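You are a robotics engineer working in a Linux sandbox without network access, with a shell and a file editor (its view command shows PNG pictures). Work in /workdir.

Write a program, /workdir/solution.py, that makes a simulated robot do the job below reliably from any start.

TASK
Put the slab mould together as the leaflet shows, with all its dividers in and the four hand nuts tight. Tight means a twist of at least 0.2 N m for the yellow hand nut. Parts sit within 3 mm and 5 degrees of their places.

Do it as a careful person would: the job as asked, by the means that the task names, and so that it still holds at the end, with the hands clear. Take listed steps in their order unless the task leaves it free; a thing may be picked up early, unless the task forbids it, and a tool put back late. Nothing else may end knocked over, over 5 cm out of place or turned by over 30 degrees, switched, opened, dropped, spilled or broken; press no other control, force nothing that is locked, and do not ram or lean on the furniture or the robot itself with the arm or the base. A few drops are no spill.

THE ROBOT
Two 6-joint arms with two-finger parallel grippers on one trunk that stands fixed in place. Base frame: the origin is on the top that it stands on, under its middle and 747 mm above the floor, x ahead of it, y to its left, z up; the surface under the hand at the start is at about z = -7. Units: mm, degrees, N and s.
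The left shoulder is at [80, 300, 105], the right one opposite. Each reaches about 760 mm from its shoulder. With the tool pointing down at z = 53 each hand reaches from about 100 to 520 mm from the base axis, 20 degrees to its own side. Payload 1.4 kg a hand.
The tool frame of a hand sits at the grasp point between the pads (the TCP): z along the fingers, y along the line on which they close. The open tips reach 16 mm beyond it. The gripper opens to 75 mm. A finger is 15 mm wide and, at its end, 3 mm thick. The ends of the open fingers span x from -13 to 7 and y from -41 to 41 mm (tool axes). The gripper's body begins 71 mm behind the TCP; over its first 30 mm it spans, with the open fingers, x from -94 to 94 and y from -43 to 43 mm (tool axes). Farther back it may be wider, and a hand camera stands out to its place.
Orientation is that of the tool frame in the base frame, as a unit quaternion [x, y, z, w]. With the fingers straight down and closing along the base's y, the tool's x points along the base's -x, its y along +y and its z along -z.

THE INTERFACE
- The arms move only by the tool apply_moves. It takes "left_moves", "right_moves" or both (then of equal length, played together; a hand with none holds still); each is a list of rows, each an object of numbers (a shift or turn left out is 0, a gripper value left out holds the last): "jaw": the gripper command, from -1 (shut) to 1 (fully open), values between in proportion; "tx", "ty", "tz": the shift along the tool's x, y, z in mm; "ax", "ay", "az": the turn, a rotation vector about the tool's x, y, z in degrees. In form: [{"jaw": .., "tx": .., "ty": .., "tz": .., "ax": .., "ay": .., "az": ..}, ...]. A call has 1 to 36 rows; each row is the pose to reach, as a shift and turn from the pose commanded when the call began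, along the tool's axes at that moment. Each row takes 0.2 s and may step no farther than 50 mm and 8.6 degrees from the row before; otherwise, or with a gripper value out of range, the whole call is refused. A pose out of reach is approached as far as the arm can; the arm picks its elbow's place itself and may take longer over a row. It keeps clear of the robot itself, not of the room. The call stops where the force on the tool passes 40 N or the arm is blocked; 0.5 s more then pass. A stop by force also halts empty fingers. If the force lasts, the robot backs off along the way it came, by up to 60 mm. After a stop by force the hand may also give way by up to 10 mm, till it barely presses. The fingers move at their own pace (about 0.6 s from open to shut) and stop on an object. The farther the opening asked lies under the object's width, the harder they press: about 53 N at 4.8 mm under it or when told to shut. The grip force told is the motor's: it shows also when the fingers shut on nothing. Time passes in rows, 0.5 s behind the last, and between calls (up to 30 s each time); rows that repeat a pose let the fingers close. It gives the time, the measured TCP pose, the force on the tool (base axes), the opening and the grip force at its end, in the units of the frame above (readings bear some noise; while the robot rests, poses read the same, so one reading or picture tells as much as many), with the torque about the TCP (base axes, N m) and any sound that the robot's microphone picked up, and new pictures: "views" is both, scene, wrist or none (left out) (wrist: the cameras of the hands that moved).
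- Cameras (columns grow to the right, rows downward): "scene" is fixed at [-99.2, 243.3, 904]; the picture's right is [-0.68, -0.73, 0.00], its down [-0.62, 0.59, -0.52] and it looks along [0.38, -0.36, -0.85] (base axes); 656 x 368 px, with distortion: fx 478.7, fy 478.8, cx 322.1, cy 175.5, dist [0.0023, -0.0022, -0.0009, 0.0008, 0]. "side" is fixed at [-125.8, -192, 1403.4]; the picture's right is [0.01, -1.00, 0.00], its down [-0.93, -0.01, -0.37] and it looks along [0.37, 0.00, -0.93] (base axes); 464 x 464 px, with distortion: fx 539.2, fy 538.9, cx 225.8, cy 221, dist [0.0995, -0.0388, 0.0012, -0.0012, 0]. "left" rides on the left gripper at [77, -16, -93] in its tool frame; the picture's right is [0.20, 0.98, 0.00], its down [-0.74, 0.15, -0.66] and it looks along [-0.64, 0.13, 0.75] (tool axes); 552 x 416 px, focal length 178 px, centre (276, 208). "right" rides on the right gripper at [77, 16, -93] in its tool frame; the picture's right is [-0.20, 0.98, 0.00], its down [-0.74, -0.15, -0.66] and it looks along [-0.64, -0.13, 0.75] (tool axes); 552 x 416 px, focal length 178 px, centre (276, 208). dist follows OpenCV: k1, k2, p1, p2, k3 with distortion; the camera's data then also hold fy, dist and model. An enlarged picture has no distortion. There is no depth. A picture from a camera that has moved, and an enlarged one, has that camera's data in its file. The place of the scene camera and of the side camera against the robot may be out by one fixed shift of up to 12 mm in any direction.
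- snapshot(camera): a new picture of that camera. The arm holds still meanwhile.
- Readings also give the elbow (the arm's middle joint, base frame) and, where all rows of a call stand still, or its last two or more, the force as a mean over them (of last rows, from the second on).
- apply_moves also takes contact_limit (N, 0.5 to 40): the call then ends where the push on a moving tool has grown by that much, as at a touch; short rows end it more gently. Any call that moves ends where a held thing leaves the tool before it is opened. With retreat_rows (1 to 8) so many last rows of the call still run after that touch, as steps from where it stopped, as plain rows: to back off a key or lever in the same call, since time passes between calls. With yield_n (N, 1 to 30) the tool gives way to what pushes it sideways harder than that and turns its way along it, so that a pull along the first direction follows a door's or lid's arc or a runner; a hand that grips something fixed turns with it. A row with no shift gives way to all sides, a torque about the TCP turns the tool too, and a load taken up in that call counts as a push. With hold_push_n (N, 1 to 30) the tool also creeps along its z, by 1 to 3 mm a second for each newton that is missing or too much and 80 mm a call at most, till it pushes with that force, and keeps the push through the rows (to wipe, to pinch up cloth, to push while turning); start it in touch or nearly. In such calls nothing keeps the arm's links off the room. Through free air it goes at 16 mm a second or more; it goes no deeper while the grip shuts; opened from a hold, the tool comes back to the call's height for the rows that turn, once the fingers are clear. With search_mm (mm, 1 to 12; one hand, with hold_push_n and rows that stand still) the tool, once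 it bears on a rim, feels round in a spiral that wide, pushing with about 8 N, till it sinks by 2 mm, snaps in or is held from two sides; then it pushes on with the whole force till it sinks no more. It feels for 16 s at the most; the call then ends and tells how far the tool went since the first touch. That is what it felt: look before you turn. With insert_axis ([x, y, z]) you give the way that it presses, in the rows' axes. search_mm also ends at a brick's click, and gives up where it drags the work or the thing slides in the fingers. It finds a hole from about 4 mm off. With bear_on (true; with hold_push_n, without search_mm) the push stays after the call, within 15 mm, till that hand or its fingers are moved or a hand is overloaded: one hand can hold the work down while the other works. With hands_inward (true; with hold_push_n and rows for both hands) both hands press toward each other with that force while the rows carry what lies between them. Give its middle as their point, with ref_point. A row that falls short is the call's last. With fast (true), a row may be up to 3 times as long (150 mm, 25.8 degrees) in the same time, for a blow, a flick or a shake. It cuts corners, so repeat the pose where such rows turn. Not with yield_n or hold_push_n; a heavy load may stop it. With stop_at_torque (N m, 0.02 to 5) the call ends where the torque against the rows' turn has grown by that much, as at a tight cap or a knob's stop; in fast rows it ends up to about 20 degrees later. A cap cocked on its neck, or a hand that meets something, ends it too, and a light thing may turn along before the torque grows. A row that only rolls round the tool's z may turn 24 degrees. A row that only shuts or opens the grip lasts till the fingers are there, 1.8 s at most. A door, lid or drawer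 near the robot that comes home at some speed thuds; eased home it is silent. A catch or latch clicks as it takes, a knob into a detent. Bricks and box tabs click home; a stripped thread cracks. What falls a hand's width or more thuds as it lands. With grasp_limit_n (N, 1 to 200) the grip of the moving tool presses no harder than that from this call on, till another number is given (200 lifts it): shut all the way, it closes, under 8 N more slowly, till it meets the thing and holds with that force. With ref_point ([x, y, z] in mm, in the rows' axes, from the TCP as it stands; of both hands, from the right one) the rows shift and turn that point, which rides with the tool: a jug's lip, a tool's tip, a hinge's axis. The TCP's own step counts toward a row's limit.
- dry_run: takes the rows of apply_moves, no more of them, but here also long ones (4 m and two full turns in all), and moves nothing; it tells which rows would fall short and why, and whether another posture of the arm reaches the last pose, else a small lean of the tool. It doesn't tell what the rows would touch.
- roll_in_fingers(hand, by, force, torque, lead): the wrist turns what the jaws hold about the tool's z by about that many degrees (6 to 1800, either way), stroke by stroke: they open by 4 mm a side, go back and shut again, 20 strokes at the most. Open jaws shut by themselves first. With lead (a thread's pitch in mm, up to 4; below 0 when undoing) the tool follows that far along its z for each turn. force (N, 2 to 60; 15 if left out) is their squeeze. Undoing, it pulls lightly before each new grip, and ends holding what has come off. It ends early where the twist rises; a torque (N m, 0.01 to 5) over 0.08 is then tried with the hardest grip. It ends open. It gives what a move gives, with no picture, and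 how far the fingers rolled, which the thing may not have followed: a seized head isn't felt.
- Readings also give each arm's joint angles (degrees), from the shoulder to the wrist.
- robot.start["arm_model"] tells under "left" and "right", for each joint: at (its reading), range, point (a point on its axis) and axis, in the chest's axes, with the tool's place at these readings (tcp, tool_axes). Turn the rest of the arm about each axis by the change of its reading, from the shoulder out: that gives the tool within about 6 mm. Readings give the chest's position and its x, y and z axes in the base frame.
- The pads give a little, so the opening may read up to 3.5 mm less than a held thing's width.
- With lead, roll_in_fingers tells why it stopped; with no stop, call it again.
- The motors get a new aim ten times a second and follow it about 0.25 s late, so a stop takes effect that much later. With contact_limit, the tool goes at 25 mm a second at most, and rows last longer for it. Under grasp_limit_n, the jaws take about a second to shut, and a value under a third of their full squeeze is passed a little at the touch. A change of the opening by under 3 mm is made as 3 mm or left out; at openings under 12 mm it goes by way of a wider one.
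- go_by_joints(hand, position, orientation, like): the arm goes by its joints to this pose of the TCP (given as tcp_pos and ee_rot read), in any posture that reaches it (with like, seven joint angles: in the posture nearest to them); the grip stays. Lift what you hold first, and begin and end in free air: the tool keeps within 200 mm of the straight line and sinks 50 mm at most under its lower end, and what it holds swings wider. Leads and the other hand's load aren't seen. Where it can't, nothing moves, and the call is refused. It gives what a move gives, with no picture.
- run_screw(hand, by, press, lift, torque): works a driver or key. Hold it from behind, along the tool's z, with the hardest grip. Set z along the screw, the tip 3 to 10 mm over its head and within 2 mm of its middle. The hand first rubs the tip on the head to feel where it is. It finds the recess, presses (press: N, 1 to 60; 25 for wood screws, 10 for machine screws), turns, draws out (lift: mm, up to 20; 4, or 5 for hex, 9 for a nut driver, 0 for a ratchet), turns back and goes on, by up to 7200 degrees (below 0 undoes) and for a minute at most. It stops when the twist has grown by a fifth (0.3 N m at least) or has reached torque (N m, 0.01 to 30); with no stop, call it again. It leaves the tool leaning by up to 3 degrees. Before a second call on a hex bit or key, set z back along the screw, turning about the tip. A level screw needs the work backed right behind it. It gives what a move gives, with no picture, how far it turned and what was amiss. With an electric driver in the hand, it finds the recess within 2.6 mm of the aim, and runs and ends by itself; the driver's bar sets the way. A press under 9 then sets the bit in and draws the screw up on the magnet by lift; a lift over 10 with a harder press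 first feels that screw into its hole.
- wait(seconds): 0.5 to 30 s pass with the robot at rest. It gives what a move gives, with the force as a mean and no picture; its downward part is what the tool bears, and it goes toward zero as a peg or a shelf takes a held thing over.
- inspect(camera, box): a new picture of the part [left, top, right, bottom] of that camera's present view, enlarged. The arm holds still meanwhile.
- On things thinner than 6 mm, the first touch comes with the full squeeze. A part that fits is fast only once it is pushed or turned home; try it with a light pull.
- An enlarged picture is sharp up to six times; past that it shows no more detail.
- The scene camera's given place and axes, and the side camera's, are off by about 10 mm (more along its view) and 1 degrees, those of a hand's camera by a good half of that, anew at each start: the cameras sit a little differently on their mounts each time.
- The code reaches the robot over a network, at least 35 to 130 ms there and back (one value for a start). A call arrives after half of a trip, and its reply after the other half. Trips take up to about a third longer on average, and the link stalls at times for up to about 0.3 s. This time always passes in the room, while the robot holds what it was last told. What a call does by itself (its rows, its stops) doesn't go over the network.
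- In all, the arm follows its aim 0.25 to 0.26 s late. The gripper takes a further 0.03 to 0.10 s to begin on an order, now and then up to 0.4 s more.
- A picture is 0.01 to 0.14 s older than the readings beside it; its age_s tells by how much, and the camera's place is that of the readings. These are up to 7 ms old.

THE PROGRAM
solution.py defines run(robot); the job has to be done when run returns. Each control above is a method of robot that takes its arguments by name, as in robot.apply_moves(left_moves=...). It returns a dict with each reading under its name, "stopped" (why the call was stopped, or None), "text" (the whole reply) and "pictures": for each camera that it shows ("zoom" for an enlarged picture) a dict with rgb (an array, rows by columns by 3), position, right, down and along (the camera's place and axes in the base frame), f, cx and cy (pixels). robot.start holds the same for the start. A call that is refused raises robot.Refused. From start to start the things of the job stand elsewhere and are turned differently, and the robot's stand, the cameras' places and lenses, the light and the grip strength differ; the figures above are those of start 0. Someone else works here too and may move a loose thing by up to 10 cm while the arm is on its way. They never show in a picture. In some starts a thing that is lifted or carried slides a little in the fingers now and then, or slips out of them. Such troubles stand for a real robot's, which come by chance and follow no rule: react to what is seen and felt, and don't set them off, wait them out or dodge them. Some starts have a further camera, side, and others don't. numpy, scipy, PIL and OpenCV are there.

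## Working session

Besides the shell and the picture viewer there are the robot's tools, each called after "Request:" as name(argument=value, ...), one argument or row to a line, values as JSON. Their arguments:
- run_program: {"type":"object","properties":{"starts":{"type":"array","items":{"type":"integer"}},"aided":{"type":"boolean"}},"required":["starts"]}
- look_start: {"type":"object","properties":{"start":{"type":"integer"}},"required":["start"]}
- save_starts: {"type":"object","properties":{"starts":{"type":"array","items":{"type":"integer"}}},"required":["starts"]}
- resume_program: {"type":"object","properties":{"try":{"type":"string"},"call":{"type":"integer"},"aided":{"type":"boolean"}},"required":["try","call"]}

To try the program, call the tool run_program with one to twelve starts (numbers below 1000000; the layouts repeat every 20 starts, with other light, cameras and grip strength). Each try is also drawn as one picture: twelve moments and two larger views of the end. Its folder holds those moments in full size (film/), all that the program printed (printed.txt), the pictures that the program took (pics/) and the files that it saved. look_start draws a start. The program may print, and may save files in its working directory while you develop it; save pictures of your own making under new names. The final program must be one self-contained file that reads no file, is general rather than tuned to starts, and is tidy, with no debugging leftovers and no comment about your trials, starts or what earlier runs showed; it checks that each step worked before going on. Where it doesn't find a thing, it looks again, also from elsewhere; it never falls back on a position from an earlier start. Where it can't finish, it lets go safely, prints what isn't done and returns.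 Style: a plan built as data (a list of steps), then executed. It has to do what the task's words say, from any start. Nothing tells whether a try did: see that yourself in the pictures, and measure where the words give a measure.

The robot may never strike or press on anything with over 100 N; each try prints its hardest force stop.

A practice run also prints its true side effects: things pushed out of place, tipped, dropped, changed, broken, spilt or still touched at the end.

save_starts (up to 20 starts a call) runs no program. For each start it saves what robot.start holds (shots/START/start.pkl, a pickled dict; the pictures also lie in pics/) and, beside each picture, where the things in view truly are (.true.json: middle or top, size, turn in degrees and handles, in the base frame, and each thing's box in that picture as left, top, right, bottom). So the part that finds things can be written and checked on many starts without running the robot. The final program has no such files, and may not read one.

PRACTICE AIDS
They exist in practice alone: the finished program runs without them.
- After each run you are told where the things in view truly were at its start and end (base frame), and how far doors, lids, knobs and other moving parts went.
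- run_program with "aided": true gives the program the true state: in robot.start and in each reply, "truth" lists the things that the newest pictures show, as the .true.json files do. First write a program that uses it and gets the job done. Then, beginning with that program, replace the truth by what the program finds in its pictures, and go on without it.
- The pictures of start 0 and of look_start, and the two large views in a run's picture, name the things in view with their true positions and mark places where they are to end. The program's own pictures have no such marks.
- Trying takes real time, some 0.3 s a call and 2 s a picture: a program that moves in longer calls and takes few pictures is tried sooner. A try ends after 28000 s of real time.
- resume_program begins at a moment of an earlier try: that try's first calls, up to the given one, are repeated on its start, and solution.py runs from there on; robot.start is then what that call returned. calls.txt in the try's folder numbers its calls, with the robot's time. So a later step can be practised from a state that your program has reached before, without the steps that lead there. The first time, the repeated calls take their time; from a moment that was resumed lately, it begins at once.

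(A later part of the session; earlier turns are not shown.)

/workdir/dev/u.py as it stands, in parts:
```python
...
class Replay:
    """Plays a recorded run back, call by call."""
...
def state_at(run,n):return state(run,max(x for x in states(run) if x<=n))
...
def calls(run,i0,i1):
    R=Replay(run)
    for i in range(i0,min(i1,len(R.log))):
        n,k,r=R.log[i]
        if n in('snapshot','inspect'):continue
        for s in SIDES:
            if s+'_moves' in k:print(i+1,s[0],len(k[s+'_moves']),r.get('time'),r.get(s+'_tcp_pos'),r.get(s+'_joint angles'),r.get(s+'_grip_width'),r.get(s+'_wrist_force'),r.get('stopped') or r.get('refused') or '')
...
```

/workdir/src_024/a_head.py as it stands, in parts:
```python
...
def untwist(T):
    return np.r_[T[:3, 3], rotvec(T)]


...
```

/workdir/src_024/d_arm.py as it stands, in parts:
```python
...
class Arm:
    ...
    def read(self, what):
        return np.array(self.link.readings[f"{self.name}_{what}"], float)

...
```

```bash
cd /workdir && cat dev/u.py dev/ctx.sh dev/sh.py; ls runs | tail -14; bash dev/ctx.sh 024_start89 TROUBLE 16 4
```

```text
import sys,glob,pickle,json,time
for _f in sorted(glob.glob('/workdir/src/[a-y]_*.py')): exec(compile(open(_f).read(),_f,'exec'))
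np.set_printoptions(suppress=True,linewidth=170,precision=2)
def load(path):
    d=json.load(open(path+'.json'));d['rgb']=cv2.imread(path+'.png')[:,:,::-1].copy();return View(d)
def mont(ims,c,out='/workdir/tmp/a.png'):
    h=max(i.shape[0] for i in ims);w=max(i.shape[1] for i in ims);o=[]
    for i in ims:
        a=np.zeros((h,w,3),np.uint8);a[:i.shape[0],:i.shape[1]]=i;o.append(a)
    while len(o)%c:o.append(o[0]*0)
    cv2.imwrite(out,np.vstack([np.hstack(o[i:i+c]) for i in range(0,len(o),c)]))
def img(v,k=1,gamma=1): return np.clip(cv2.resize((v.rgb[:,:,::-1]/255)**gamma*255,None,fx=k,fy=k,interpolation=cv2.INTER_CUBIC),0,255).astype(np.uint8)
def dots(im,px,col=(0,255,0),k=1,r=10):
    for p in px:
        if np.abs(p).max()<5000:cv2.circle(im,tuple(np.round(((p+.5)*k-.5)*16).astype(int).tolist()),r,col,-1,cv2.LINE_AA,4)
    return im
def draw(v,bodies,X,im=None,k=1,txt=None):
    if im is None: im=img(v,k)
    e=Edges(v,bodies,X)
    if len(e.points):
        pl,st=e.candidates(3,2);ok=np.abs(pl).min(1)<.8
        dots(im,e.pixels[ok],(0,255,0),k);dots(im,e.pixels[~ok],(0,0,255),k)
    if txt:cv2.putText(im,txt,(3,14),0,.5,(0,255,255),1)
    return im
def rect(v,X,z,x0,x1,y0,y1,k,axes=(0,1,2)):
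    A,B=np.meshgrid(np.arange(x0,x1,1/k),np.arange(y1,y0,-1/k));P=np.zeros(A.shape+(3,));P[...,axes[0]]=A;P[...,axes[1]]=B;P[...,axes[2]]=z
    px=v.project(apply(X,P));return (v.colours(px)[:,:,::-1]*v.shows(px,0)[...,None]).astype(np.uint8).copy()
def bundle(groups,make,g,free,rounds=3,pri=None):
    """groups: list of [views,X]; make(g)->Shape with the same cut topology."""
    g=np.array(g,float)
    for it in range(rounds):
        sh=make(g);B=[Body(sh,np.eye(4))];H=np.eye(len(free))*1e-2;b=np.zeros(len(free));dc=[];sup=[]
        for j in free:
            e=g.copy();e[j]+=.01;dc.append([(c2-c)/.01 for c,c2 in zip(cuts(sh),cuts(make(e)))])
        for G in groups:
            f=fit_pose(G[0],B,G[1],spread(2,2,2,1,1,1),search=False);G[1]=f.pose;sup.append(f.support);A=[];r=[];w=[]
            for v in G[0]:
                e=Edges(v,B,G[1])
                if not len(e.points):continue
                m,J=e.offsets(G[1]);gap,wt=nearest_steps(*e.candidates(4,3),m,1.5 if it<rounds-2 else .8)
                Jg=np.stack([(J[:,:3]*np.stack([np.interp(e.points[:,a],cuts(sh)[a],d[a]) for a in range(3)],1)).sum(1) for d in dc],1)
                A.append(np.c_[J,Jg]);r.append(gap);w.append(wt)
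            if not A:continue
            A,r,w=map(np.concatenate,(A,r,w));M=A.T@(A*w[:,None]);y=A.T@(w*r);K=M[6:,:6]@inv(M[:6,:6]+np.eye(6)*1e-2)
            H+=M[6:,6:]-K@M[:6,6:];b+=y[6:]-K@y[:6]
        g[free]+=np.linalg.solve(H,b);print(g,round(np.mean(sup),3))
    print('sd',np.sqrt(np.diag(inv(H))));return g
def cuts(sh): return [np.unique(sh.boxes[:,a].round(6)) for a in range(3)]
def pv(l): return View(list(l['pics'].values())[0])
def grid(im,x0,y1,k,st=5):
    for a in range(-1000,1000,st):
        X=int(round((a-x0)*k));Y=int(round((y1-a)*k))
        if 0<=X<im.shape[1]:im[::5,X]=(255,0,0);cv2.putText(im,str(a),(X,10),0,.35,(0,255,0))
        if 0<=Y<im.shape[0]:im[Y,::5]=(255,0,0);cv2.putText(im,str(a),(0,Y),0,.35,(0,255,0))
    return im
class Replay:
    """Plays a recorded run back, call by call."""
    class Refused(Exception):pass
    def __init__(s,run):
        s.dir=glob.glob(f'/workdir/runs/{run}*')[0];s.start,s.log=pickle.load(open(s.dir+'/log.pkl','rb'));s.i=0
        fs=sorted(glob.glob(s.dir+'/pics/*.png'),key=lambda f:int(f.split('/')[-1].split('_')[0]))
        idx=[i for i,l in enumerate(s.log) if l[2].get('pictures')];s.files=dict(zip(idx,fs[-len(idx):]))
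    def get(s,i):
        r=dict(s.log[i][2])
        if i in s.files:r['pictures']={c:dict(p,rgb=cv2.imread(s.files[i])[:,:,::-1].copy()) for c,p in r['pictures'].items()}
        return r
    def __getattr__(s,name):
        def f(**k):
            assert s.log[s.i][0]==name,(s.i,s.log[s.i][0],name);s.i+=1;return s.get(s.i-1)
        return f
def offline_arm(name,d):
    a=Arm.__new__(Arm);a.name=name;a.side=SIDES[name];a.given_mount=d['mount'];a.errors=d['errors'];a.errors_cov=d['cov'];a.sightings=[(s,shift(z=3)@c,w) for s,c,w in d['sightings']];a.tips=list(d['tips']);a.jaw=75.;a.calibrate();return a
def survey(run):
    R=Replay(run);S=pickle.load(open(R.dir+'/survey.pkl','rb'));arms={n:offline_arm(n,S[n]) for n in SIDES};V=[]
    for n,a in arms.items():
        for i,st,op in S[n]['V']:
            v=View(list(R.get(i)['pictures'].values())[0]);v.state,v.opening,v.arm=st,op,a;a.place_view(v);V.append(v)
    for a in arms.values():
        a.cast=colour_cast([v for v in V[::2] if v.arm is a],S['plate'])
        for v in V:
            if v.arm is a:v.rgb/=a.cast
    return R,S,arms,V
import gzip
def state(run,n):
    d=pickle.load(gzip.open(f'/workdir/runs/{run}/state_{n}.gz'));b=Bench.__new__(Bench);b.arms=[]
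    for x in d['arms']:a=Arm.__new__(Arm);a.__dict__.update(x);b.arms.append(a)
    for a in b.arms:a.calibrate()
    b.plate=d['plate'];b.seated={k:Body(KINDS[k[0]].shape,v) for k,v in d['seated'].items()};b.loose=[Part(KINDS[n],p) for n,p in d['loose']]
    b.rack_slots=d['rack_slots'];b.ground=d['ground'].astype(np.float32);b.bare=d['bare'];b.camera_shifts=d.get('camera_shifts',{});b.hold=None;b.tried=[];return b
def views_of(R,b,i0,i1):
    class L:readings=dict(R.start)
    V=[]
    for a in b.arms:a.link=L
    for i in range(i1):
        if i>=i0 and R.log[i][0] in('snapshot','inspect') and R.log[i][1]['camera'] in SIDES:
            a=b.arms[R.log[i][1]['camera']=='right'];v=View(list(R.get(i)['pictures'].values())[0]);v.state,v.opening,v.call=a.state(),a.opening(),i;v.rgb/=a.cast;a.place_view(v);V.append(v)
        elif R.log[i][0] not in('snapshot','inspect'):L.readings.update(R.log[i][2])
    return V
def states(run):return sorted(int(x.split('_')[-1][:-3]) for x in glob.glob(f'/workdir/runs/{run}/state_*.gz'))
def state_at(run,n):return state(run,max(x for x in states(run) if x<=n))
def note(*a):print('   ',*[np.round(x,2) if isinstance(x,(float,np.ndarray)) else (f'sup {x.support:.2f} n {x.count}' if isinstance(x,Fit) else '' if isinstance(x,list) else x) for x in a])
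def calls(run,i0,i1):
    R=Replay(run)
    for i in range(i0,min(i1,len(R.log))):
        n,k,r=R.log[i]
        if n in('snapshot','inspect'):continue
        for s in SIDES:
            if s+'_moves' in k:print(i+1,s[0],len(k[s+'_moves']),r.get('time'),r.get(s+'_tcp_pos'),r.get(s+'_joint angles'),r.get(s+'_grip_width'),r.get(s+'_wrist_force'),r.get('stopped') or r.get('refused') or '')
def topim(b,V,z=13):
    top=top_view(V,z);im=np.clip(top[...,::-1]*90,0,255).astype(np.uint8).copy()
    im[(cv2.morphologyEx((b.ground>0).astype(np.uint8),cv2.MORPH_GRADIENT,np.ones((2,2)))>0)]=(255,0,0)
    for p in b.loose:
        c=apply(p.pose,corners(p.shape,3));cv2.polylines(im,[cv2.convexHull(((c[:,1::-1]-TABLE.low[::-1])/2).astype(np.int32))],True,(0,255,0))
    return im[::-1,::-1].copy()
def survey_at(run,n=None):
    n=n or states(run)[0];b=state_at(run,n);return b,views_of(Replay(run),b,n-70,n)[-40:]
def aims_of(run):
    R=Replay(run);rd=lambda r,s:pose(Rotation.from_quat(r[s+'_ee_rot']).as_matrix(),r[s+'_tcp_pos']);A={s:rd(R.start,s) for s in SIDES}
    for i,(n,k,r) in enumerate(R.log):
        for s in SIDES:
            if s+'_moves' in k and 'refused' not in r:
                W=np.array([A[s]@twist([row[a] for a in ('tx','ty','tz','ax','ay','az')]) for row in k[s+'_moves']])
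                A[s]=rd(r,s) if r['stopped'] or 'out of reach' in r['text'] else W[-1]
                yield i+1,s,backward(SIDES[s],W),np.delete(r[s+'_joint angles'],2),r
# ctx.sh RUN PATTERN before after [nth]
f=/workdir/runs/$1/notes.txt; grep -v " mould" $f > /tmp/n.txt; n=$(grep -n "$2" /tmp/n.txt | sed -n "${5:-1}p" | cut -d: -f1); echo "== $1 $2"; sed -n "$((n-$3>0?n-$3:1)),$((n+$4))p" /tmp/n.txt | cut -c1-230 | sed 's/ sd \[[^]]*\]//; s/  */ /g'
exec(open('/workdir/dev/u.py').read())
# sh.py RUN name:call[:viewidx,..] ...
R=Replay(sys.argv[1]);F=pickle.load(open(R.dir+'/fits.pkl','rb'));ims=[]
def body(s,p):return Body(globals()[s] if isinstance(s,str) else Shape(None,s),p)
def fit_at(name,n):
    f=[f for f in F if f[0]==n and f[1].startswith(name)][-1];V=[]
    for call,P,sc in f[3]:
        v=View(list(R.get(call)['pictures'].values())[0]);v.pose=P;v.screens=[body(*s) for s in sc];V.append(v)
    return V,[body(*b) for b in f[4]],f[2]
if len(sys.argv)>2:
  for a in sys.argv[2:]:
    name,n,*sel=a.split(':');V,B,X=fit_at(name,int(n))
    ims+=[draw(v,B,X,txt=a) for j,v in enumerate(V) if not sel or str(j) in sel[0]]
  mont(ims,3 if len(ims)>4 or len(ims)==3 else 2)
023_start64
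023_start76
024_start80
024_start83
024_start84
024_start88
024_start89
024_start91
024_start93
024_start94
024_start95
024_start96
024_start97
024_start98
== 024_start89 TROUBLE
324 down [ 0.69 -1.16 0.52 0.69 -0.77 -0.1 ] [ 0.9 -0.1 -0.3]
325 down [-0.17 -0. -0.1 -0.17 -0.16 0.08] [ 1.2 -0.3 0.9]
333 sight sup 0.95 n 227 [-0.36 -0.2 -0.22 0.18 0.35 -0.17]
333 held 0.95 [ 0.06 -0.2 -0.59 0.18 1.1 -0.18]
333 end [-0.86 -0.13 -1.13 -0.85 0.05 0.13]
344 sight sup 0.93 n 330 [-0.45 -0.12 -0.71 0.2 0.15 0.09]
344 left [-0.45 0.01 -0.93 -0.45 -0.26 -0.5 ]
344 === STATE put in short wall 1 430.2
344 hop short wall right [ 0. 0. 41.92 0. -7. 0. ] None [200. -20. 0.]
347 part sup 0.93 n 212 [-0.47 -0.48 0.23 0.16 -0.21 -0.02]
352 gripped 14.5 [-0.46 -0. -0.54 0. -0.13 -0. ]
357 set down [ 0.34 -0.18 0.28 -0.09 -0.2 -0.14]
360 hop short wall left [ 0. 0. 41.92 10.99 -0. 179.66] 0 [339.99 159.79 12. ]
364 part sup 0.86 n 238 [-0.31 0.34 0.25 0.54 0.3 0.3 ]
368 gripped 14.5 [-0.41 -0. 0.79 -0. 0.11 -0. ]
370 # 486.7 ['heard: thud', 'stopped in row 6 (left hand): the held thing left the tool; the commanded pose is now the measured one']
370 ! TROUBLE 486.7 the left hand lost what it held
435 ! in seat short wall 0 0.31 193 [ 0.05 1.89 3.61 -0.86 1.26 -0.29]
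435 ! TROUBLE 553.1 no loose short wall is to be seen
499 ! in seat short wall 0 0.3 253 [ 2.77 0.71 18.74 5.95 -0.6 -0.02]
499 ! TROUBLE 631.2 no loose short wall is to be seen
```

```bash
cd /workdir && cat src/d_arm.py
```

```text
# ---------------------------------------------------------------- the arms

SIDES = {"left": 1, "right": -1}
UPPER_ARM, FOREARM, WRIST, HAND = 264.0, (-60.0, 0.0, 245.0), 74.0, np.array([44.0, 0.0, 166.2])
LINKS = [Shape(None, [box]) for box in ([(-38, 38), (-45, 45), (-40, 300)], [(-95, 30), (-40, 40), (-35, 280)],
                                        [(-42, 42), (-42, 42), (-35, 115)])]
STRAIGHT_ELBOW = 13.8
# Balls (x, y, z, radius) that stand for the left hand and wrist; rods (end, end, radius) for the feet and the mast.
HAND_BALLS = np.array([(90, -19, -109, 18), (0, 22, 4, 16), (0, -22, 4, 16), (-22, 0, -60, 57), (-54, 0, -77, 60)])
WRIST_BALLS = np.array([(-77, -19, 61, 26), (-27, 3, 11, 52)])
ROBOT_RODS = [*(((60, y, 0), (60, y, 102), 61) for y in (300, -300)),
              *(((60, y - 73, 24), (60, y + 73, 24), 43) for y in (300, -300)),
              ((4, 0, 0), (4, 0, 58), 38), ((6, 0, 58), (-168, 0, 584), 19)]
JOINT_LOW = np.array([-135.0, -45.0, 20.0, -86.0, 8.0, -116.0])
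JOINT_HIGH = np.array([135.0, 110.0, 168.0, 86.5, 172.0, 116.0])
HOME = np.array([0.0, 26, 72, 83, 90, 0])
PARKED = np.array([-60.0, -20, 108, 85, 90, -100])
# Swings of the joints that die away, so that friction leaves the arm close to its aim.
DITHER = np.outer([0.55, -0.47, 0.39, -0.31, 0.23, -0.15, 0.08, 0.0], [1, 1, -1, 1, 1, 1])
BACKLASH = 0.11
ROW_MM, ROW_DEGREES, MOST_ROWS = 35.0, 8.0, 36
AHEAD = (138, 0, 414, 208)
FINGERTIPS = (172, 110, 380, 267)
TIP_CORNER, TIP_OUTSIDE = (5.0, 0.0, 14.0), 1.5


def hinge(axis, angles, offset=(0, 0, 0)):
    angles = np.radians(angles)
    T = np.zeros(np.shape(angles) + (4, 4))
    a, b = (axis + 1) % 3, (axis + 2) % 3
    T[..., axis, axis] = T[..., 3, 3] = 1
    T[..., a, a] = T[..., b, b] = np.cos(angles)
    T[..., b, a], T[..., a, b] = np.sin(angles), -np.sin(angles)
    T[..., :3, 3] = offset
    return T


def arm_root(side):
    return np.array([60.1, 300.0 * side, 105.1])


def link_frames(side, q):
    """The frames of the shoulder, the elbow, the wrist and the tool."""
    q = np.moveaxis(np.asarray(q, float), -1, 0)
    shoulder = hinge(2, -side * q[0], arm_root(side)) @ hinge(1, q[1], (20, 0, 0))
    elbow = shoulder @ hinge(1, q[2], (0, 0, UPPER_ARM))
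    wrist = elbow @ hinge(1, q[3], FOREARM)
    tool = wrist @ hinge(0, -side * (q[4] - 90), (0, 0, WRIST)) @ hinge(2, -side * q[5]) @ shift(*HAND)
    return shoulder, elbow, wrist, tool


def forward(side, q):
    return link_frames(side, q)[-1]


def backward(side, T):
    """Joint angles for tool poses; not a number where the arm is too short."""
    knuckle = T[..., :3, 3] - T[..., :3, :3] @ HAND - arm_root(side)
    heading = np.degrees(np.arctan2(knuckle[..., 1], knuckle[..., 0]))
    M = hinge(1, -180.0) @ hinge(2, -heading) @ T
    pitch = np.pi + np.arctan2(M[..., 0, 2], M[..., 2, 2])
    out = np.hypot(knuckle[..., 0], knuckle[..., 1]) - 20 - WRIST * np.sin(pitch)
    up = knuckle[..., 2] - WRIST * np.cos(pitch)
    length = norm(FOREARM)
    cosine = (out ** 2 + up ** 2 - UPPER_ARM ** 2 - length ** 2) / (2 * UPPER_ARM * length)
    bend = np.arccos(np.where(np.abs(cosine) <= 1, cosine, np.nan))
    shoulder = np.arctan2(out, up) - np.arctan2(length * np.sin(bend), UPPER_ARM + length * np.cos(bend))
    elbow = bend - np.arctan2(FOREARM[0], FOREARM[2])
    return np.degrees(np.stack([
        -side * np.radians(heading), shoulder, elbow, pitch - shoulder - elbow,
        np.pi / 2 + side * np.arcsin(np.clip(M[..., 1, 2], -1, 1)),
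        -side * np.arctan2(M[..., 1, 0], M[..., 1, 1])], -1))


def room_to_robot(q, balls=None):
    """Millimetres that the hand and wrist, or balls in the tool's frame, have to spare toward the rest of the robot.

    It is reckoned for the left arm, of which the right one is a mirror image; the other arm is taken to be parked.
    """
    shoulder, elbow, wrist, tool = link_frames(1, q)
    groups = [(tool, HAND_BALLS), (wrist, WRIST_BALLS)] if balls is None else [(tool, balls)]
    middles = np.concatenate([b[:, :3] @ T[..., :3, :3].swapaxes(-1, -2) + T[..., None, :3, 3] for T, b in groups], -2)
    radii = np.concatenate([b[:, 3] for _, b in groups])
    other = [T[:3, 3] for T in link_frames(-1, PARKED)]
    room = np.inf
    for a, b, radius in (*ROBOT_RODS, (shoulder[..., None, :3, 3], elbow[..., None, :3, 3], 34),
                         (other[0], other[1], 33), (other[1], other[2], 52)):
        rod, off = np.subtract(b, a), middles - a
        share = np.clip((off * rod).sum(-1) / np.square(rod).sum(-1), 0, 1)
        room = np.minimum(room, (norm(off - share[..., None] * rod, axis=-1) - radii).min(-1) - radius)
    return room


def slack(q):
    """Degrees to the nearest end of a joint's range; below zero where there is no such posture."""
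    return np.nan_to_num(np.minimum(q - JOINT_LOW, JOINT_HIGH - q).min(-1), nan=-99.0)


def leeway(q):
    """The joints' slack, or less where the hand comes near the robot itself."""
    least = np.array(slack(q))
    least[least > 0] = np.minimum(least[least > 0], (room_to_robot(q[least > 0]) - 5) / 3)
    return least


def reach_left(q):
    """Millimetres by which the arm can still stretch."""
    return (UPPER_ARM + norm(FOREARM)) * (1 - np.cos(np.radians(q[..., 2] - STRAIGHT_ELBOW) / 2))


def sag(q):
    """What the arm's weight adds to the joint angles, unseen by the motors."""
    upper, fore, hand, aside = np.moveaxis(np.sin(np.radians(np.concatenate(
        [np.cumsum(q[..., 1:4], -1) - (0, STRAIGHT_ELBOW, 0), q[..., 4:5] - 90], -1))), -1, 0)
    return np.stack([0 * hand, 0.32 * upper + 0.19 * fore + 0.05 * hand, 0.14 * fore + 0.04 * hand,
                     0.2 * hand + 0.12 * np.tanh(12 * hand), -0.25 * aside - 0.05 * np.tanh(12 * aside), 0 * hand], -1)


def stray(side, q, offsets):
    """The readings make up for how the joints' offsets shift the tool at home, but less so as the arm stretches."""
    at_home = (forward(side, HOME + offsets) - forward(side, HOME))[:3, 3]
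    heading, half_bend = np.radians(-side * q[..., 0]), np.radians(np.maximum(q[..., 2] - STRAIGHT_ELBOW, 1) / 2)
    slant = np.radians(q[..., 1]) + half_bend
    outward = np.stack([np.sin(slant) * np.cos(heading), np.sin(slant) * np.sin(heading), np.cos(slant)], -1)
    strain = np.hypot(outward @ at_home / (68 * np.sin(half_bend)), norm(at_home) / 120) ** 4
    return at_home * (strain / (1 + strain))[..., None]


def tool_pose(p, yaw=0.0, tilt=0.0, lean=0.0):
    """Fingers down, the camera looking along yaw; tilt swings the tips forward and lean to the left."""
    return hinge(2, yaw, p) @ hinge(0, lean) @ hinge(1, 180.0 - tilt)


def between(A, B, share):
    return pose(A[:3, :3] @ rot(share * rotvec(A[:3, :3].T @ B[:3, :3])), A[:3, 3] + share * (B[:3, 3] - A[:3, 3]))


class Link:
    """The robot, with its newest readings."""

    def __init__(self, robot):
        self.robot = robot
        self.readings = dict(robot.start)
        self.fixed_cameras = [c for c in ("scene", "side") if c in robot.start["pictures"]]

    def act(self, control, **arguments):
        try:
            reply = getattr(self.robot, control)(**arguments)
        except self.robot.Refused as refusal:
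            raise Trouble(f"the robot refused a move: {refusal}") from None
        self.readings.update(reply)
        return reply

    def view(self, camera, box=None):
        if box is None:
            return View(self.robot.snapshot(camera=camera)["pictures"][camera])
        return View(self.robot.inspect(camera=camera, box=[int(b) for b in box])["pictures"]["zoom"])


class Arm:
    """One arm, with a model of how its readings err that is learnt from what its camera sees.

    The errors are a twist of the arm's root, an offset for each joint and a twist of the camera's mount.
    """

    PRIOR = np.array([30, 30, 15, 1.2, 1.2, 2, 2, 2, 2, 5, 5, 5, 8, 8, 10, 0.6, 0.6, 0.6])

    def __init__(self, link, name):
        self.link, self.name, self.side = link, name, SIDES[name]
        self.aim = self.read_pose()
        self.jaw = 75.0
        self.trim = np.zeros(6)
        self.given_mount = inv(self.aim) @ link.view(name).pose
        self.forget()

    def forget(self):
        self.errors = np.zeros(18)
        self.errors_cov = spread(*self.PRIOR)
        self.sightings = []
        self.tips = []
        self.cast = np.ones(3)
        self.calibrate()

    def read(self, what):
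        return np.array(self.link.readings[f"{self.name}_{what}"], float)

    def read_pose(self):
        return pose(Rotation.from_quat(self.read("ee_rot")).as_matrix(), self.read("tcp_pos"))

    def state(self):
        """The joint readings less the first joint's backlash, and what the tool's finer reading adds to them."""
        q = np.delete(self.read("joint angles"), 2)
        finer = self.read("tcp_pos") - forward(self.side, q)[:3, 3]
        q[0] -= np.clip(0.7 * (backward(self.side, self.aim)[0] - q[0]), -BACKLASH, BACKLASH)
        return np.r_[q, finer]

    def opening(self):
        return float(self.read("grip_width"))

    def model(self, state, errors):
        q = state[..., :6] + errors[6:12]
        T = forward(self.side, q + sag(q))
        T[..., :3, 3] += stray(self.side, q, errors[6:12])
        if state.shape[-1] > 6:
            T[..., :3, 3] += state[..., 6:]
        return self.root(errors) @ T

    def root(self, errors):
        at = shift(*arm_root(self.side))
        return at @ twist(errors[:6]) @ inv(at)

    def mount(self, errors=None):
        return self.given_mount @ twist((self.errors if errors is None else errors)[12:])

    def tool(self, q=None):
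        """Where the tool truly is, now or at these joint readings."""
        return self.model(self.state() if q is None else np.asarray(q, float), self.errors)

    def bodies(self):
        """Blocks that stand for the arm where it is now."""
        frames = link_frames(self.side, self.state()[:6] + self.errors[6:12])
        return [*(Body(shape, self.root(self.errors) @ frame) for shape, frame in zip(LINKS, frames)),
                Body(Shape(None, hand_boxes(self.opening(), self.side) + (-1, 1)), self.tool())]

    def joints_for(self, T):
        goal = inv(self.root(self.errors)) @ T
        aim = goal.copy()
        for _ in range(5):
            q = backward(self.side, aim)
            q -= sag(q)
            aim[..., :3, 3] = goal[..., :3, 3] - stray(self.side, q, self.errors[6:12])
        return q - self.errors[6:12]

    def aimed_joints(self):
        q = backward(self.side, self.aim)
        return self.state()[:6] if np.isnan(q).any() else q

    # ---- learning the errors

    def misfit(self, errors):
        usual = backward(self.side, tool_pose((380, 220 * self.side, 90)))
        parts = [errors / self.PRIOR, (self.model(usual, errors) - forward(self.side, usual))[:3, 3] / 20]
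        to_camera = inv(self.mount(errors))
        for point, seen in self.tips:
            local = apply(to_camera, point)
            parts.append((local[:2] / local[2] - seen) / 0.0015)
        if self.sightings:
            states, cameras, whiteners = map(np.array, zip(*self.sightings))
            D = inv(cameras) @ self.model(states, errors) @ self.mount(errors)
            gaps = np.c_[D[:, :3, 3], Rotation.from_matrix(D[:, :3, :3]).as_rotvec(degrees=True)]
            parts.append(np.einsum("nij,nj->ni", whiteners, gaps).ravel())
        return np.concatenate(parts)

    def calibrate(self):
        for _ in range(5):
            r = self.misfit(self.errors)
            J = np.array([self.misfit(self.errors + 0.01 * e) - r for e in np.eye(18)]).T / 0.01
            weight = np.ones(len(r))
            if len(self.sightings) > 3:
                sizes = np.square(r[-6 * len(self.sightings):].reshape(-1, 6)).sum(1)
                weight[-6 * len(self.sightings):] = np.repeat(1 / (1 + sizes / 25), 6)
            self.errors_cov = inv(J.T @ (J * weight[:, None]))
            self.errors = self.errors - self.errors_cov @ J.T @ (weight * r)

    def play(self):
        """How far backlash leaves the camera from where the model puts it, in the camera's frame."""
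        return carried(inv(self.mount()), spread(0.45, 0.45, 0.45, 0.15, 0.15, 0.15))

    def camera_slopes(self, state):
        def camera(errors):
            return self.model(state, errors) @ self.mount(errors)

        back = inv(camera(self.errors))
        return np.array([untwist(back @ camera(self.errors + 0.01 * e)) for e in np.eye(18)]).T / 0.01

    def camera_cov(self, state):
        J = self.camera_slopes(state)
        return J @ self.errors_cov @ J.T + self.play()

    def add_sighting(self, state, camera, cov):
        self.sightings.append((state, camera, np.linalg.cholesky(inv(cov + self.play())).T))
        self.calibrate()

    def sight_fingertips(self):
        """Learns the camera's place on the hand from the dark fingertips, seen against wood."""
        view = self.view(FINGERTIPS)
        view.pose = self.mount()
        opening = self.opening()
        points = [np.add(TIP_CORNER, (0, s * (opening / 2 + TIP_OUTSIDE), 0)) for s in (-1, 1)]
        red = cv2.GaussianBlur(view.rgb[..., 0], (0, 0), 1.0)
        warm = red - cv2.GaussianBlur(view.rgb[..., 2], (0, 0), 1.0)
        dark = (red < 0.62 * np.percentile(red, 80)) & (warm < 0.45 * np.percentile(warm, 80))
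        labels, _ = ndimage.label(ndimage.binary_opening(dark, iterations=2))
        found = []
        for point in points:
            expected = view.project(point)
            onward = view.project(point + (0, 0, 1)) - expected
            near = np.argwhere(labels > 0)[:, ::-1]
            near = near[norm(near - expected, axis=1) < 85]
            if len(near) < 300:
                return False
            names = labels[near[:, 1], near[:, 0]]
            finger = near[names == np.bincount(names).argmax()]
            reach = finger @ onward / norm(onward)
            found.append(finger[reach > reach.max() - 3].mean(0))
        span, expected = found[1] - found[0], view.project(points[1]) - view.project(points[0])
        if abs(norm(span) / norm(expected) - 1) > 0.15 or span @ expected < 0.999 * norm(span) * norm(expected):
            return False
        self.tips += [(point, (pixel - view.centre) / view.f) for point, pixel in zip(points, found)]
        self.calibrate()
        return True

    # ---- looking

    def view(self, box=None):
        """A picture of the hand's camera, placed in the room."""
        view = self.link.view(self.name, box)
        view.state, view.opening = self.state(), self.opening()
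        view.rgb /= self.cast
        self.place_view(view)
        return view

    def look(self, *boxes):
        return [self.view(box) for box in (None, *boxes)]

    def place_view(self, view, camera=None):
        view.pose = self.tool(view.state) @ self.mount() if camera is None else camera
        view.cov = self.camera_cov(view.state)
        margin = 1.0 if self.tips else 9.0
        fingers = Shape(None, hand_boxes(view.opening, self.side)[:-1] + (-margin, margin))
        view.screens = [Body(fingers, view.pose @ inv(self.mount()))]

    # ---- moving

    def send(self, aims, **options):
        """Plays poses, given as the robot reads them, one to a row. Tells why it stopped early, if it did."""
        for first in range(0, len(aims), MOST_ROWS):
            batch = aims[first:first + MOST_ROWS]
            rows = [dict(zip(("tx", "ty", "tz", "ax", "ay", "az"), untwist(inv(self.aim) @ T).tolist()),
                         jaw=self.jaw / 37.5 - 1) for T in batch]
            reply = self.link.act("apply_moves", **{f"{self.name}_moves": rows}, **options)
            self.aim = batch[-1]
            if reply["stopped"] or "out of reach" in reply["text"]:
                self.aim = self.read_pose()
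                if "left the tool" in (reply["stopped"] or ""):
                    raise Slipped(f"the {self.name} hand lost what it held")
                return reply["stopped"] or f"the {self.name} arm fell short"
        return None

    def steps(self, postures, mm=ROW_MM, degrees=ROW_DEGREES):
        """Postures, a row apart, along straight lines in joint space through the given ones."""
        way = []
        for a, b in zip(postures, postures[1:]):
            fine = forward(self.side, np.linspace(a, b, 21))
            moves = inv(fine[:-1]) @ fine[1:]
            angles = np.degrees(Rotation.from_matrix(moves[:, :3, :3]).magnitude())
            count = int(20 * max(norm(moves[:, :3, 3], axis=1).max() / mm, angles.max() / degrees)) + 1
            way += list(np.linspace(a, b, count + 1)[1:])
        return np.array(way)

    def follow(self, postures, **options):
        postures = np.array(postures)
        if (slack(postures) < -3).any():
            raise Trouble(f"the {self.name} arm can't reach there")
        stop = self.send(forward(self.side, np.clip(postures, JOINT_LOW - 1, JOINT_HIGH + 1)), **options)
        if stop:
            raise Trouble(stop)

    def swing(self, *postures):
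        self.trim = np.zeros(6)
        way = self.steps([self.aimed_joints(), *postures])
        self.follow([*np.clip(way, JOINT_LOW, JOINT_HIGH), way[-1]])

    def line(self, *goals, mm=12.0):
        """Postures that take the aim along straight lines through true tool poses."""
        way, start = [], self.tool(self.aimed_joints() - self.trim)
        for goal in goals:
            step = untwist(inv(start) @ goal)
            count = int(max(norm(step[:3]) / mm, norm(step[3:]) / 6.0)) + 1
            way += [between(start, goal, (i + 1) / count) for i in range(count)]
            start = goal
        return self.joints_for(np.array(way)) + self.trim

    def slide(self, *goals, mm=12.0):
        self.follow(self.line(*goals, mm=mm))

    def settle(self, goal, within=0.6, tries=3):
        """Brings the tool itself to a pose, trimming the aim against its load. Gives the distance left."""
        for attempt in range(tries):
            way = self.line(goal, mm=8)
            self.follow([*way, *(way[-1] + DITHER)])
            self.trim += (self.joints_for(goal) - self.joints_for(self.tool())) * (0.8 if attempt == 0 else 0.5)
            self.trim = np.clip(self.trim, -2, 2)
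            off = untwist(inv(goal) @ self.tool())
            if norm(off) < within:
                break
        return norm(off)

    def relax(self):
        """Takes the aim back to where the tool is, so that it presses on nothing."""
        here = self.tool()
        self.trim = np.zeros(6)
        self.slide(here)
        return here

    def back_off(self, height):
        """Frees the fingers and raises the hand, drawing it in or tilting it where the arm can't go straight up."""
        here = self.relax()
        if self.jaw < self.opening() - 2:
            self.grip(min(self.opening() + 10, 75))
        q = np.clip(self.aimed_joints(), JOINT_LOW, JOINT_HIGH)
        way = []
        for rise in np.arange(8, height - here[2, 3] + 8, 8):
            higher = self.joints_for(shift(z=rise) @ here)
            q = np.clip(q - (0, 1, 0, 0, 0, 0) if np.isnan(higher).any() else higher, JOINT_LOW, JOINT_HIGH)
            way.append(q)
        if way:
            self.swing(*way)

    def grip(self, opening, force=200):
        self.jaw = float(opening)
        self.send([self.aim] * 2, grasp_limit_n=force)
        return self.opening()

    def twist_on(self, place):
        """The torque, in N m, with which a thing resists being turned clockwise about its z axis."""
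        axis = self.read_pose() @ inv(self.tool()) @ place
        lever = (self.read("tcp_pos") - axis[:3, 3]) / 1000
        return float((self.read("moment") + np.cross(lever, self.read("wrist_force"))) @ axis[:3, 2])
```

```bash
cd /workdir && python3 -c "
exec(open('dev/u.py').read())
calls('024_start89',358,374)
R=Replay('024_start89')
print(R.log[369][1]); print(R.log[369][2]['text'])
print(R.log[368][1])
b=state_at('024_start89',360)
print(untwist(b.plate))
for p in b.loose: print(p.kind.name, untwist(p.pose))
"; ls runs/024_start89 | head -30; cat runs/024_start89/printed.txt | tail -20
```

```text
359 r 2 464.5 [196.6, -13.0, 37.1] [65.4, 16.2, 0.0, 105.5, 52.4, 86.3, -20.9] 26.5 [1.1, 0.5, 0.1] 
360 r 4 465.9 [196.9, -14.7, 71.0] [65.2, 14.4, 0.0, 99.8, 60.2, 86.3, -21.0] 26.5 [-0.6, 0.8, -0.4] 
361 r 24 471.6 [126.8, -502.6, 182.9] [-60.0, -20.0, 0.0, 108.3, 84.9, 90.1, -99.9] 26.5 [0.7, 0.7, -1.5] 
362 l 27 477.7 [190.1, -17.0, 77.9] [67.6, 16.6, 0.0, 95.3, 58.8, 85.2, -18.3] 30.7 [1.4, -4.6, 1.1] 
365 l 1 478.9 [190.0, -17.0, 77.8] [67.7, 16.6, 0.0, 95.3, 58.8, 85.2, -18.3] 30.7 [0.6, -0.6, 1.0] 
366 l 3 480.1 [189.4, -16.2, 44.2] [67.7, 17.9, 0.0, 101.5, 51.3, 85.2, -18.2] 30.7 [-0.3, 0.2, 1.2] 
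367 l 9 482.6 [189.1, -16.5, 37.3] [67.7, 18.5, 0.0, 102.3, 50.1, 85.2, -18.1] 30.7 [-0.4, -0.5, 1.0] 
368 l 2 483.8 [188.8, -16.5, 37.3] [67.8, 18.5, 0.0, 102.3, 50.1, 85.2, -18.1] 14.5 [0.2, -0.9, 0.4] 
369 l 2 484.9 [187.2, -14.1, 43.9] [67.9, 18.3, 0.0, 101.1, 52.4, 85.2, -18.0] 14.5 [0.8, -1.7, -2.3] 
370 l 17 486.7 [231.5, 15.0, 133.2] [58.1, 14.3, 0.0, 85.7, 70.7, 86.0, -8.9] 0.0 [0.7, -2.7, 2.2] stopped in row 6 (left hand): the held thing left the tool; the commanded pose is now the measured one
371 l 1 487.6 [231.1, 14.9, 132.9] [58.2, 14.3, 0.0, 85.8, 70.7, 85.9, -8.9] 0.0 [-0.2, -0.9, 0.0] 
372 l 20 492.2 [129.1, 503.9, 183.9] [-59.6, -19.8, 0.0, 108.0, 84.6, 90.1, -99.7] 0.0 [0.6, 0.6, 0.5] 
373 r 1 493.1 [126.3, -502.2, 182.1] [-60.0, -20.1, 0.0, 108.5, 84.8, 90.1, -99.9] 26.5 [0.2, -0.3, 0.6] 
374 l 17 497.1 [72.9, 444.6, 166.9] [-84.9, -21.6, 0.0, 111.7, 84.8, 90.0, -0.1] 14.0 [0.5, -0.1, 0.5] 
{'left_moves': [{'tx': -7.638423693096584, 'ty': 0.44238140846115925, 'tz': -26.966635615353496, 'ax': -0.0025175156131132716, 'ay': 0.0006876927776323947, 'az': 0.00024740321751608727, 'jaw': -1.0}, {'tx': -12.535357391150718, 'ty': -0.08342348672638877, 'tz': -54.806585720792185, 'ax': -0.0050322904791429085, 'ay': 0.001371201848558136, 'az': 0.0004941727025771185, 'jaw': -1.0}, {'tx': -14.608357499498268, 'ty': -1.5845018472887489, 'tz': -83.1977872620631, 'ax': -0.007544334545653419, 'ay': 0.002050522588772344, 'az': 0.0007403094165499302, 'jaw': -1.0}, {'tx': -4.400444223316086, 'ty': 16.93239536335568, 'tz': -85.37840697392939, 'ax': -1.1218286330024994, 'ay': -0.06966778942345767, 'az': -7.4107704738106115, 'jaw': -1.0}, {'tx': 6.657277284545163, 'ty': 34.590416059673544, 'tz': -87.64956552388445, 'ax': -2.2306800990437754, 'ay': -0.1843464991014062, 'az': -14.823864884127145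, 'jaw': -1.0}, {'tx': 18.629937230969357, 'ty': 51.335565456380124, 'tz': -90.11741457093267, 'ax': -3.3355521486410495, 'ay': -0.2824980003098226, 'az': -22.238748372179604, 'jaw': -1.0}, {'tx': 31.330488698441947, 'ty': 67.19090863517229, 'tz': -92.65322573893506, 'ax': -4.438671403669276, 'ay': -0.4232080858411958, 'az': -29.65419207196234, 'jaw': -1.0}, {'tx': 44.818797646490765, 'ty': 82.0662891521456, 'tz': -95.36153660781837, 'ax': -5.533834332691059, 'ay': -0.5488136565572233, 'az': -37.07235179710806, 'jaw': -1.0}, {'tx': 58.92699487759825, 'ty': 96.03311713077005, 'tz': -98.11789071637831, 'ax': -6.630909441503517, 'ay': -0.7164723288008286, 'az': -44.48999641390856, 'jaw': -1.0}, {'tx': 73.69800038610109, 'ty': 108.96707109302815, 'tz': -101.02316906240894, 'ax': -7.715773953147581, 'ay': -0.8710573308485243, 'az': -51.911279917346725, 'jaw': -1.0}, {'tx': 88.9942021609405, 'ty': 120.97999363989811, 'tz': -103.95905756727116, 'ax': -8.806194607995158, 'ay': -1.0671080086159719, 'az': -59.33095351689674, 'jaw': -1.0}, {'tx': 104.83104881963023, 'ty': 131.91880079233022, 'tz': -107.02095870147365, 'ax': -9.879944053234189, 'ay': -1.2527361454162593, 'az': -66.75515858319703, 'jaw': -1.0}, {'tx': 121.10946759044548, 'ty': 141.9252797630403, 'tz': -110.09805622616916, 'ax': -10.962860177836898, 'ay': -1.4791910929493184, 'az': -74.17667489943732, 'jaw': -1.0}, {'tx': 137.8079667084247, 'ty': 150.82578915956128, 'tz': -113.2852865041122, 'ax': -12.024555132175628, 'ay': -1.6985088743010641, 'az': -81.60355918086071, 'jaw': -1.0}, {'tx': 154.8719204921136, 'ty': 158.78002015470662, 'tz': -116.47362858984944, 'ax': -13.098977481189001, 'ay': -1.9580039676449572, 'az': -89.02672634750711, 'jaw': -1.0}, {'tx': 159.21279983564636, 'ty': 159.2851397801611, 'tz': -91.85166723785203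, 'ax': -13.099069492712692, 'ay': -1.9622270561227289, 'az': -89.02656453183796, 'jaw': -1.0}, {'tx': 159.21279983564636, 'ty': 159.2851397801611, 'tz': -91.85166723785203, 'ax': -13.099069492712692, 'ay': -1.9622270561227289, 'az': -89.02656453183796, 'jaw': -1.0}]}
time: 486.7
left_tcp_pos: [231.5, 15.0, 133.2]
left_ee_rot: [0.552, 0.829, -0.065, 0.059]
left_wrist_force: [0.7, -2.7, 2.2]
left_moment: [0.03, 0.0, -0.01]
left_grip_width: 0.0
left_finger_force: 39.1
left_joint angles: [58.1, 14.3, 0.0, 85.7, 70.7, 86.0, -8.9]
left_elbow: [104.9, 228.0, 361.0]
right_tcp_pos: [126.9, -502.6, 182.9]
right_ee_rot: [-0.34, 0.938, -0.059, 0.01]
right_wrist_force: [0.2, -0.4, 0.4]
right_moment: [-0.05, 0.0, -0.01]
right_grip_width: 26.5
right_finger_force: 0.0
right_joint angles: [-60.0, -20.0, 0.0, 108.3, 84.9, 90.1, -99.9]
right_elbow: [25.1, -238.9, 353.1]
left joints allow a turn about the tool's z of: [110.0, -130.0]
chest position: [-0.1, -0.0, 104.9]
chest axes: [[1.0, 0.0, 0.0], [0.0, 1.0, 0.0], [0.0, 0.0, 1.0]]
heard: thud
stopped in row 6 (left hand): the held thing left the tool; the commanded pose is now the measured one
{'left_moves': [{'tx': -1.0247788541393277, 'ty': -0.39920385506619027, 'tz': -5.784949801054118, 'ax': 0.010682858021037146, 'ay': 0.01570759112101377, 'az': 0.08937907904862276, 'jaw': -1.0}, {'tx': -2.072259105449106, 'ty': -0.7920887943952266, 'tz': -11.56507411204067, 'ax': 0.020290908734505512, 'ay': 0.026503704874573576, 'az': 0.1791821594097493, 'jaw': -1.0}]}
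[341.36  44.3    0.     0.     0.    90.68]
short wall [ 358.14 -170.59    8.      0.      0.      0.89]
long divider [388.56 422.41   8.     0.     0.     4.55]
long divider [390.75 390.69   8.     0.     0.     4.48]
short divider [401.07 262.47   8.     0.     0.     4.57]
short divider [396.03 326.74   8.     0.     0.     4.53]
short divider [398.5  294.58   8.     0.     0.     4.56]
short divider [393.43 358.5    8.     0.     0.     4.41]
clamp bar [ 267.45 -494.25    0.      0.      0.     10.4 ]
clamp bar [ 504.36 -389.43    0.      0.      0.      0.55]
hand nut [314.72 551.22   0.     0.     0.    -5.69]
hand nut [506.9  501.83   0.     0.     0.    31.21]
hand nut [301.34 493.5    0.     0.     0.    32.8 ]
hand nut [543.63 372.73   0.     0.     0.    -5.66]
calls.txt
film
film.png
fits.pkl
log.pkl
notes.txt
pics
printed.txt
solution.py
state_142.gz
state_203.gz
state_282.gz
state_344.gz
put in short wall 2: the left hand lost what it held
put in short wall 2: no loose short wall is to be seen
put in short wall 2: no loose short wall is to be seen
put in short wall 2: no loose short wall is to be seen
put in short wall 2: no loose short wall is to be seen
Not done: put in short wall 2; put in long divider 1; put in long divider 2; put in short divider 1; put in short divider 2; put in short divider 3; put in short divider 4; put in clamp bar 1; put in clamp bar 2; put in hand nut 1; put in hand nut 2; put in hand nut 3; put in hand nut 4; tighten hand nut 1; tighten hand nut 4; tighten hand nut 2; tighten hand nut 3; check that hand nut 3 is still tight; check that hand nut 4 is still tight; check that hand nut 1 is still tight; check that hand nut 2 is still tight; take the hands away.
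real s 924 cpu 115 calls 629
```

```bash
cd /workdir && grep -v " mould" runs/024_start91/notes.txt | grep -n "STATE put in clamp bar 2" ; grep -v " mould" runs/024_start91/notes.txt | awk '/STATE put in hand nut 1/{f=1} f' | grep -v "sight\|held\|in seat" | cut -c1-200 | sed 's/ sd \[[^]]*\]//; s/  */ /g' | head -90; cat runs/024_start91/printed.txt | cut -c1-200
```

```text
317:1044 === STATE put in clamp bar 2 1033.3
1084 === STATE put in hand nut 1 1086.0
1084 hop hand nut left [-2.04 0. 18.42 0. -7. 0. ] 0 [234.16 218.6 72. ]
1087 part sup 1.00 n 204 [ 0.47 0.33 1.54 0.11 -0.32 0.1 ]
1091 gripped 24.4 [ 0.12 0. -0.71 0. -0.01 -0. ]
1110 lined up [-0.31 0.54 12.69 -0.31 0.54 12.69]
1111 at mouth [ 0.19 0.24 -2.87 0.19 0.24 -2.87] [ 0.4 -0.8 0.9]
1112 ! turned 203 6.13 [-0.68 -0.18 5.34] 0.09
1123 left [ 0.44 -0.04 -0.49 0.44 -0.04 -0.49]
1123 === STATE put in hand nut 2 1132.4
1123 hop hand nut left [-2.04 0. 18.42 0. -7. 0. ] 2 [237.36 -58.97 72. ]
1126 part sup 1.00 n 203 [-0.43 0.37 1.26 0.13 -0.27 0.02]
1130 gripped 24.4 [-0.85 -0. -0.45 -0. 0.06 -0. ]
1150 lined up [-0.09 -0.13 12.28 -0.09 -0.13 12.28]
1151 at mouth [ 0.04 -0.17 -3.19 0.04 -0.17 -3.19] [ 1.2 -1.6 2.9]
1152 ! turned 210 5.81 [0.1 0.99 5.2 ] 0.06
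1163 left [ 0.5 -0.19 -0.71 0.5 -0.19 -0.71]
1163 === STATE put in hand nut 3 1180.6
1163 hop hand nut left [ -4.54 0. 19.61 0. -30. 0. ] 3 [409.48 -57.68 72. ]
1166 part sup 0.54 n 110 [ 0.94 -1.64 2.66 0.06 -0.32 -0.04]
1166 part sup 0.54 n 110 [ 0.91 -1.66 2.69 0.05 -0.33 -0.02]
1166 ! TROUBLE 1190.8 the hand nut is not where it was
1232 ! TROUBLE 1260.4 no way was found to bring a hand nut to its seat
1296 hop hand nut left [ -2.59 4.48 19.39 -19.35 -33.51 -57.82] 3 [409.84 -57.16 72. ]
1299 part sup 0.96 n 196 [ 2.86 0.31 0.98 -0.09 -0.24 0.56]
1304 gripped 24.1 [-0.14 0.24 -2.37 0.12 0.07 0. ]
1324 lined up [-0.22 -0.89 14.89 -0.22 -0.89 14.89]
1325 at mouth [ 1.99 -2.11 0.09 1.99 -2.11 0.09] [-0.8 0.2 1.3]
1335 lined up [-0.59 0.07 11.85 -0.59 0.07 11.85]
1336 at mouth [ 1.74 -3.35 -0.14 1.74 -3.35 -0.14] [-0.4 0.4 1.3]
1345 lined up [-0.29 -0.57 13.16 -0.29 -0.57 13.16]
1346 at mouth [ 2.36 -4.71 -0.19 2.36 -4.71 -0.19] [-0.4 1.7 0.6]
1356 lined up [-0.52 1.64 13.03 -0.52 1.64 13.03]
1357 at mouth [ 3.3 -3.19 -0.18 3.3 -3.19 -0.18] [-2.1 3. -0.3]
1357 ! TROUBLE 1418.4 the hand nut does not go onto its stud
1362 set down [ 1.95 0.22 1.02 -0.23 -0.54 -0.16]
1431 hop hand nut left [ -4.54 0. 19.61 0. -30. 0. ] 3 [408.82 -57.95 72. ]
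1434 part sup 0.55 n 112 [-0.89 0.54 2.38 0.04 -0.3 0.53]
1434 part sup 0.54 n 111 [-0.9 0.55 2.38 0.02 -0.29 1.19]
1434 ! TROUBLE 1522.4 the hand nut is not where it was
1500 hop hand nut left [ -5.17 0. 19.39 0. -37. 0. ] 3 [408.97 -58.34 72. ]
1503 part sup 0.51 n 105 [ 3.05 2.33 3.32 0.19 -0.16 -0.31]
1503 part sup 0.51 n 105 [ 3.68 2.37 3.04 0.17 -0.19 -1.08]
1503 ! TROUBLE 1604.2 the hand nut is not where it was
put in hand nut 4: the hand nut is not where it was
put in hand nut 4: no way was found to bring a hand nut to its seat
put in hand nut 4: the hand nut does not go onto its stud
put in hand nut 4: the hand nut is not where it was
put in hand nut 4: the hand nut is not where it was
Not done: put in hand nut 4; tighten hand nut 1; tighten hand nut 4; tighten hand nut 2; tighten hand nut 3; check that hand nut 3 is still tight; check that hand nut 4 is still tight; check that hand
real s 2279 cpu 153 calls 1507
```

```bash
cd /workdir && python3 dev/sh.py 024_start91 part:1166 part:1299 part:1503 && cp tmp/a.png tmp/b.png && python3 dev/sh.py 024_start91 sight:1324 sight:1345; grep -n "^13[0-5][0-9] " runs/024_start91/notes.txt | cut -c1-200 | sed 's/ sd \[[^]]*\]//; s/  */ /g'
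```

```text
709:1304 gripped 24.1 [-0.14 0.24 -2.37 0.12 0.07 0. ]
710:1308 mould sup 0.65 n 311 [-1.75 0.46 -0.5 -0.71 0.22 0.18]
711:1310 mould:scene sup 0.92 n 1168 [ 0.09 1.38 1.05 0.02 -0.04 0.05]
712:1312 mould:side sup 0.89 n 864 [-0.27 0.35 0.03 -0.09 -0.19 0.09]
713:1314 mould:right sup 0.90 n 844 [ 0.82 0. -3.57 0.09 0.25 -0.13]
714:1314 sight sup 0.86 n 125 [-0.33 0.72 1.9 0.42 0.17 -0.01]
715:1314 held 0.86 [-0.47 0.95 -0.47 0.54 0.24 -0.01]
716:1318 mould sup 0.69 n 350 [-1.32 0.64 -0.2 -0.31 -0.01 0.14]
717:1320 mould:scene sup 0.92 n 1190 [ 0.4 -0.08 0.02 -0.01 -0.02 -0.03]
718:1322 mould:side sup 0.91 n 848 [ 1.42 -0.48 -1.01 0.02 -0.08 -0.01]
719:1324 mould:right sup 0.90 n 845 [ 1.06 -0.07 -3.54 0.09 0.26 -0.17]
720:1324 sight sup 0.85 n 128 [ 0.41 -0.42 -0.13 -0.02 -0.1 0.01]
721:1324 held 0.85 [-0.12 0.5 -0.61 0.49 0.19 0. ]
722:1324 lined up [-0.22 -0.89 14.89 -0.22 -0.89 14.89]
723:1325 at mouth [ 1.99 -2.11 0.09 1.99 -2.11 0.09] [-0.8 0.2 1.3]
724:1329 mould sup 0.74 n 389 [-1.15 0.71 0.03 -0.25 -0.01 0.15]
725:1331 mould:scene sup 0.91 n 1164 [ 0.23 -0.1 -0.02 -0. -0.01 -0.02]
726:1333 mould:side sup 0.91 n 852 [ 0.58 -0.24 -0.29 0.01 -0.02 -0.02]
727:1335 mould:right sup 0.89 n 838 [ 1.36 -0.2 -3.55 0.09 0.26 -0.19]
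728:1335 sight sup 0.83 n 123 [ 0.17 -0.07 -0.02 -0.04 -0.1 -0. ]
729:1335 held 0.83 [-0.08 0.36 -0.63 0.4 0.16 -0. ]
730:1335 lined up [-0.59 0.07 11.85 -0.59 0.07 11.85]
731:1336 at mouth [ 1.74 -3.35 -0.14 1.74 -3.35 -0.14] [-0.4 0.4 1.3]
732:1339 mould sup 0.72 n 371 [-0.66 1.04 0.39 -0.11 -0.11 0.16]
733:1341 mould:scene sup 0.91 n 1155 [ 0.2 -0.17 -0.03 -0. 0. -0.03]
734:1343 mould:side sup 0.90 n 860 [ 0.21 -0.16 0.04 -0.01 -0. -0.02]
735:1345 mould:right sup 0.90 n 843 [ 1.52 -0.34 -3.53 0.08 0.26 -0.22]
736:1345 sight sup 0.87 n 131 [ 0.2 -0.06 -0.05 0.09 -0.02 -0.01]
737:1345 held 0.87 [ 0.02 0.24 -0.68 0.46 0.2 -0.01]
738:1345 lined up [-0.29 -0.57 13.16 -0.29 -0.57 13.16]
739:1346 at mouth [ 2.36 -4.71 -0.19 2.36 -4.71 -0.19] [-0.4 1.7 0.6]
740:1350 mould sup 0.72 n 385 [-0.96 0.93 0.29 -0.18 -0.08 0.04]
741:1352 mould:scene sup 0.91 n 1153 [ 0.15 -0.18 0.03 0. 0. -0.03]
742:1354 mould:side sup 0.91 n 861 [ 0.18 -0.23 -0.04 -0.01 -0.01 -0.03]
743:1356 mould:right sup 0.90 n 844 [ 1.65 -0.55 -3.57 0.09 0.26 -0.26]
744:1356 sight sup 0.85 n 126 [-0.03 0.32 0.08 0. -0.07 -0. ]
745:1356 held 0.85 [-0.12 0.49 -0.6 0.43 0.18 -0. ]
746:1356 lined up [-0.52 1.64 13.03 -0.52 1.64 13.03]
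747:1357 at mouth [ 3.3 -3.19 -0.18 3.3 -3.19 -0.18] [-2.1 3. -0.3]
748:1357 ! TROUBLE 1418.4 the hand nut does not go onto its stud
```

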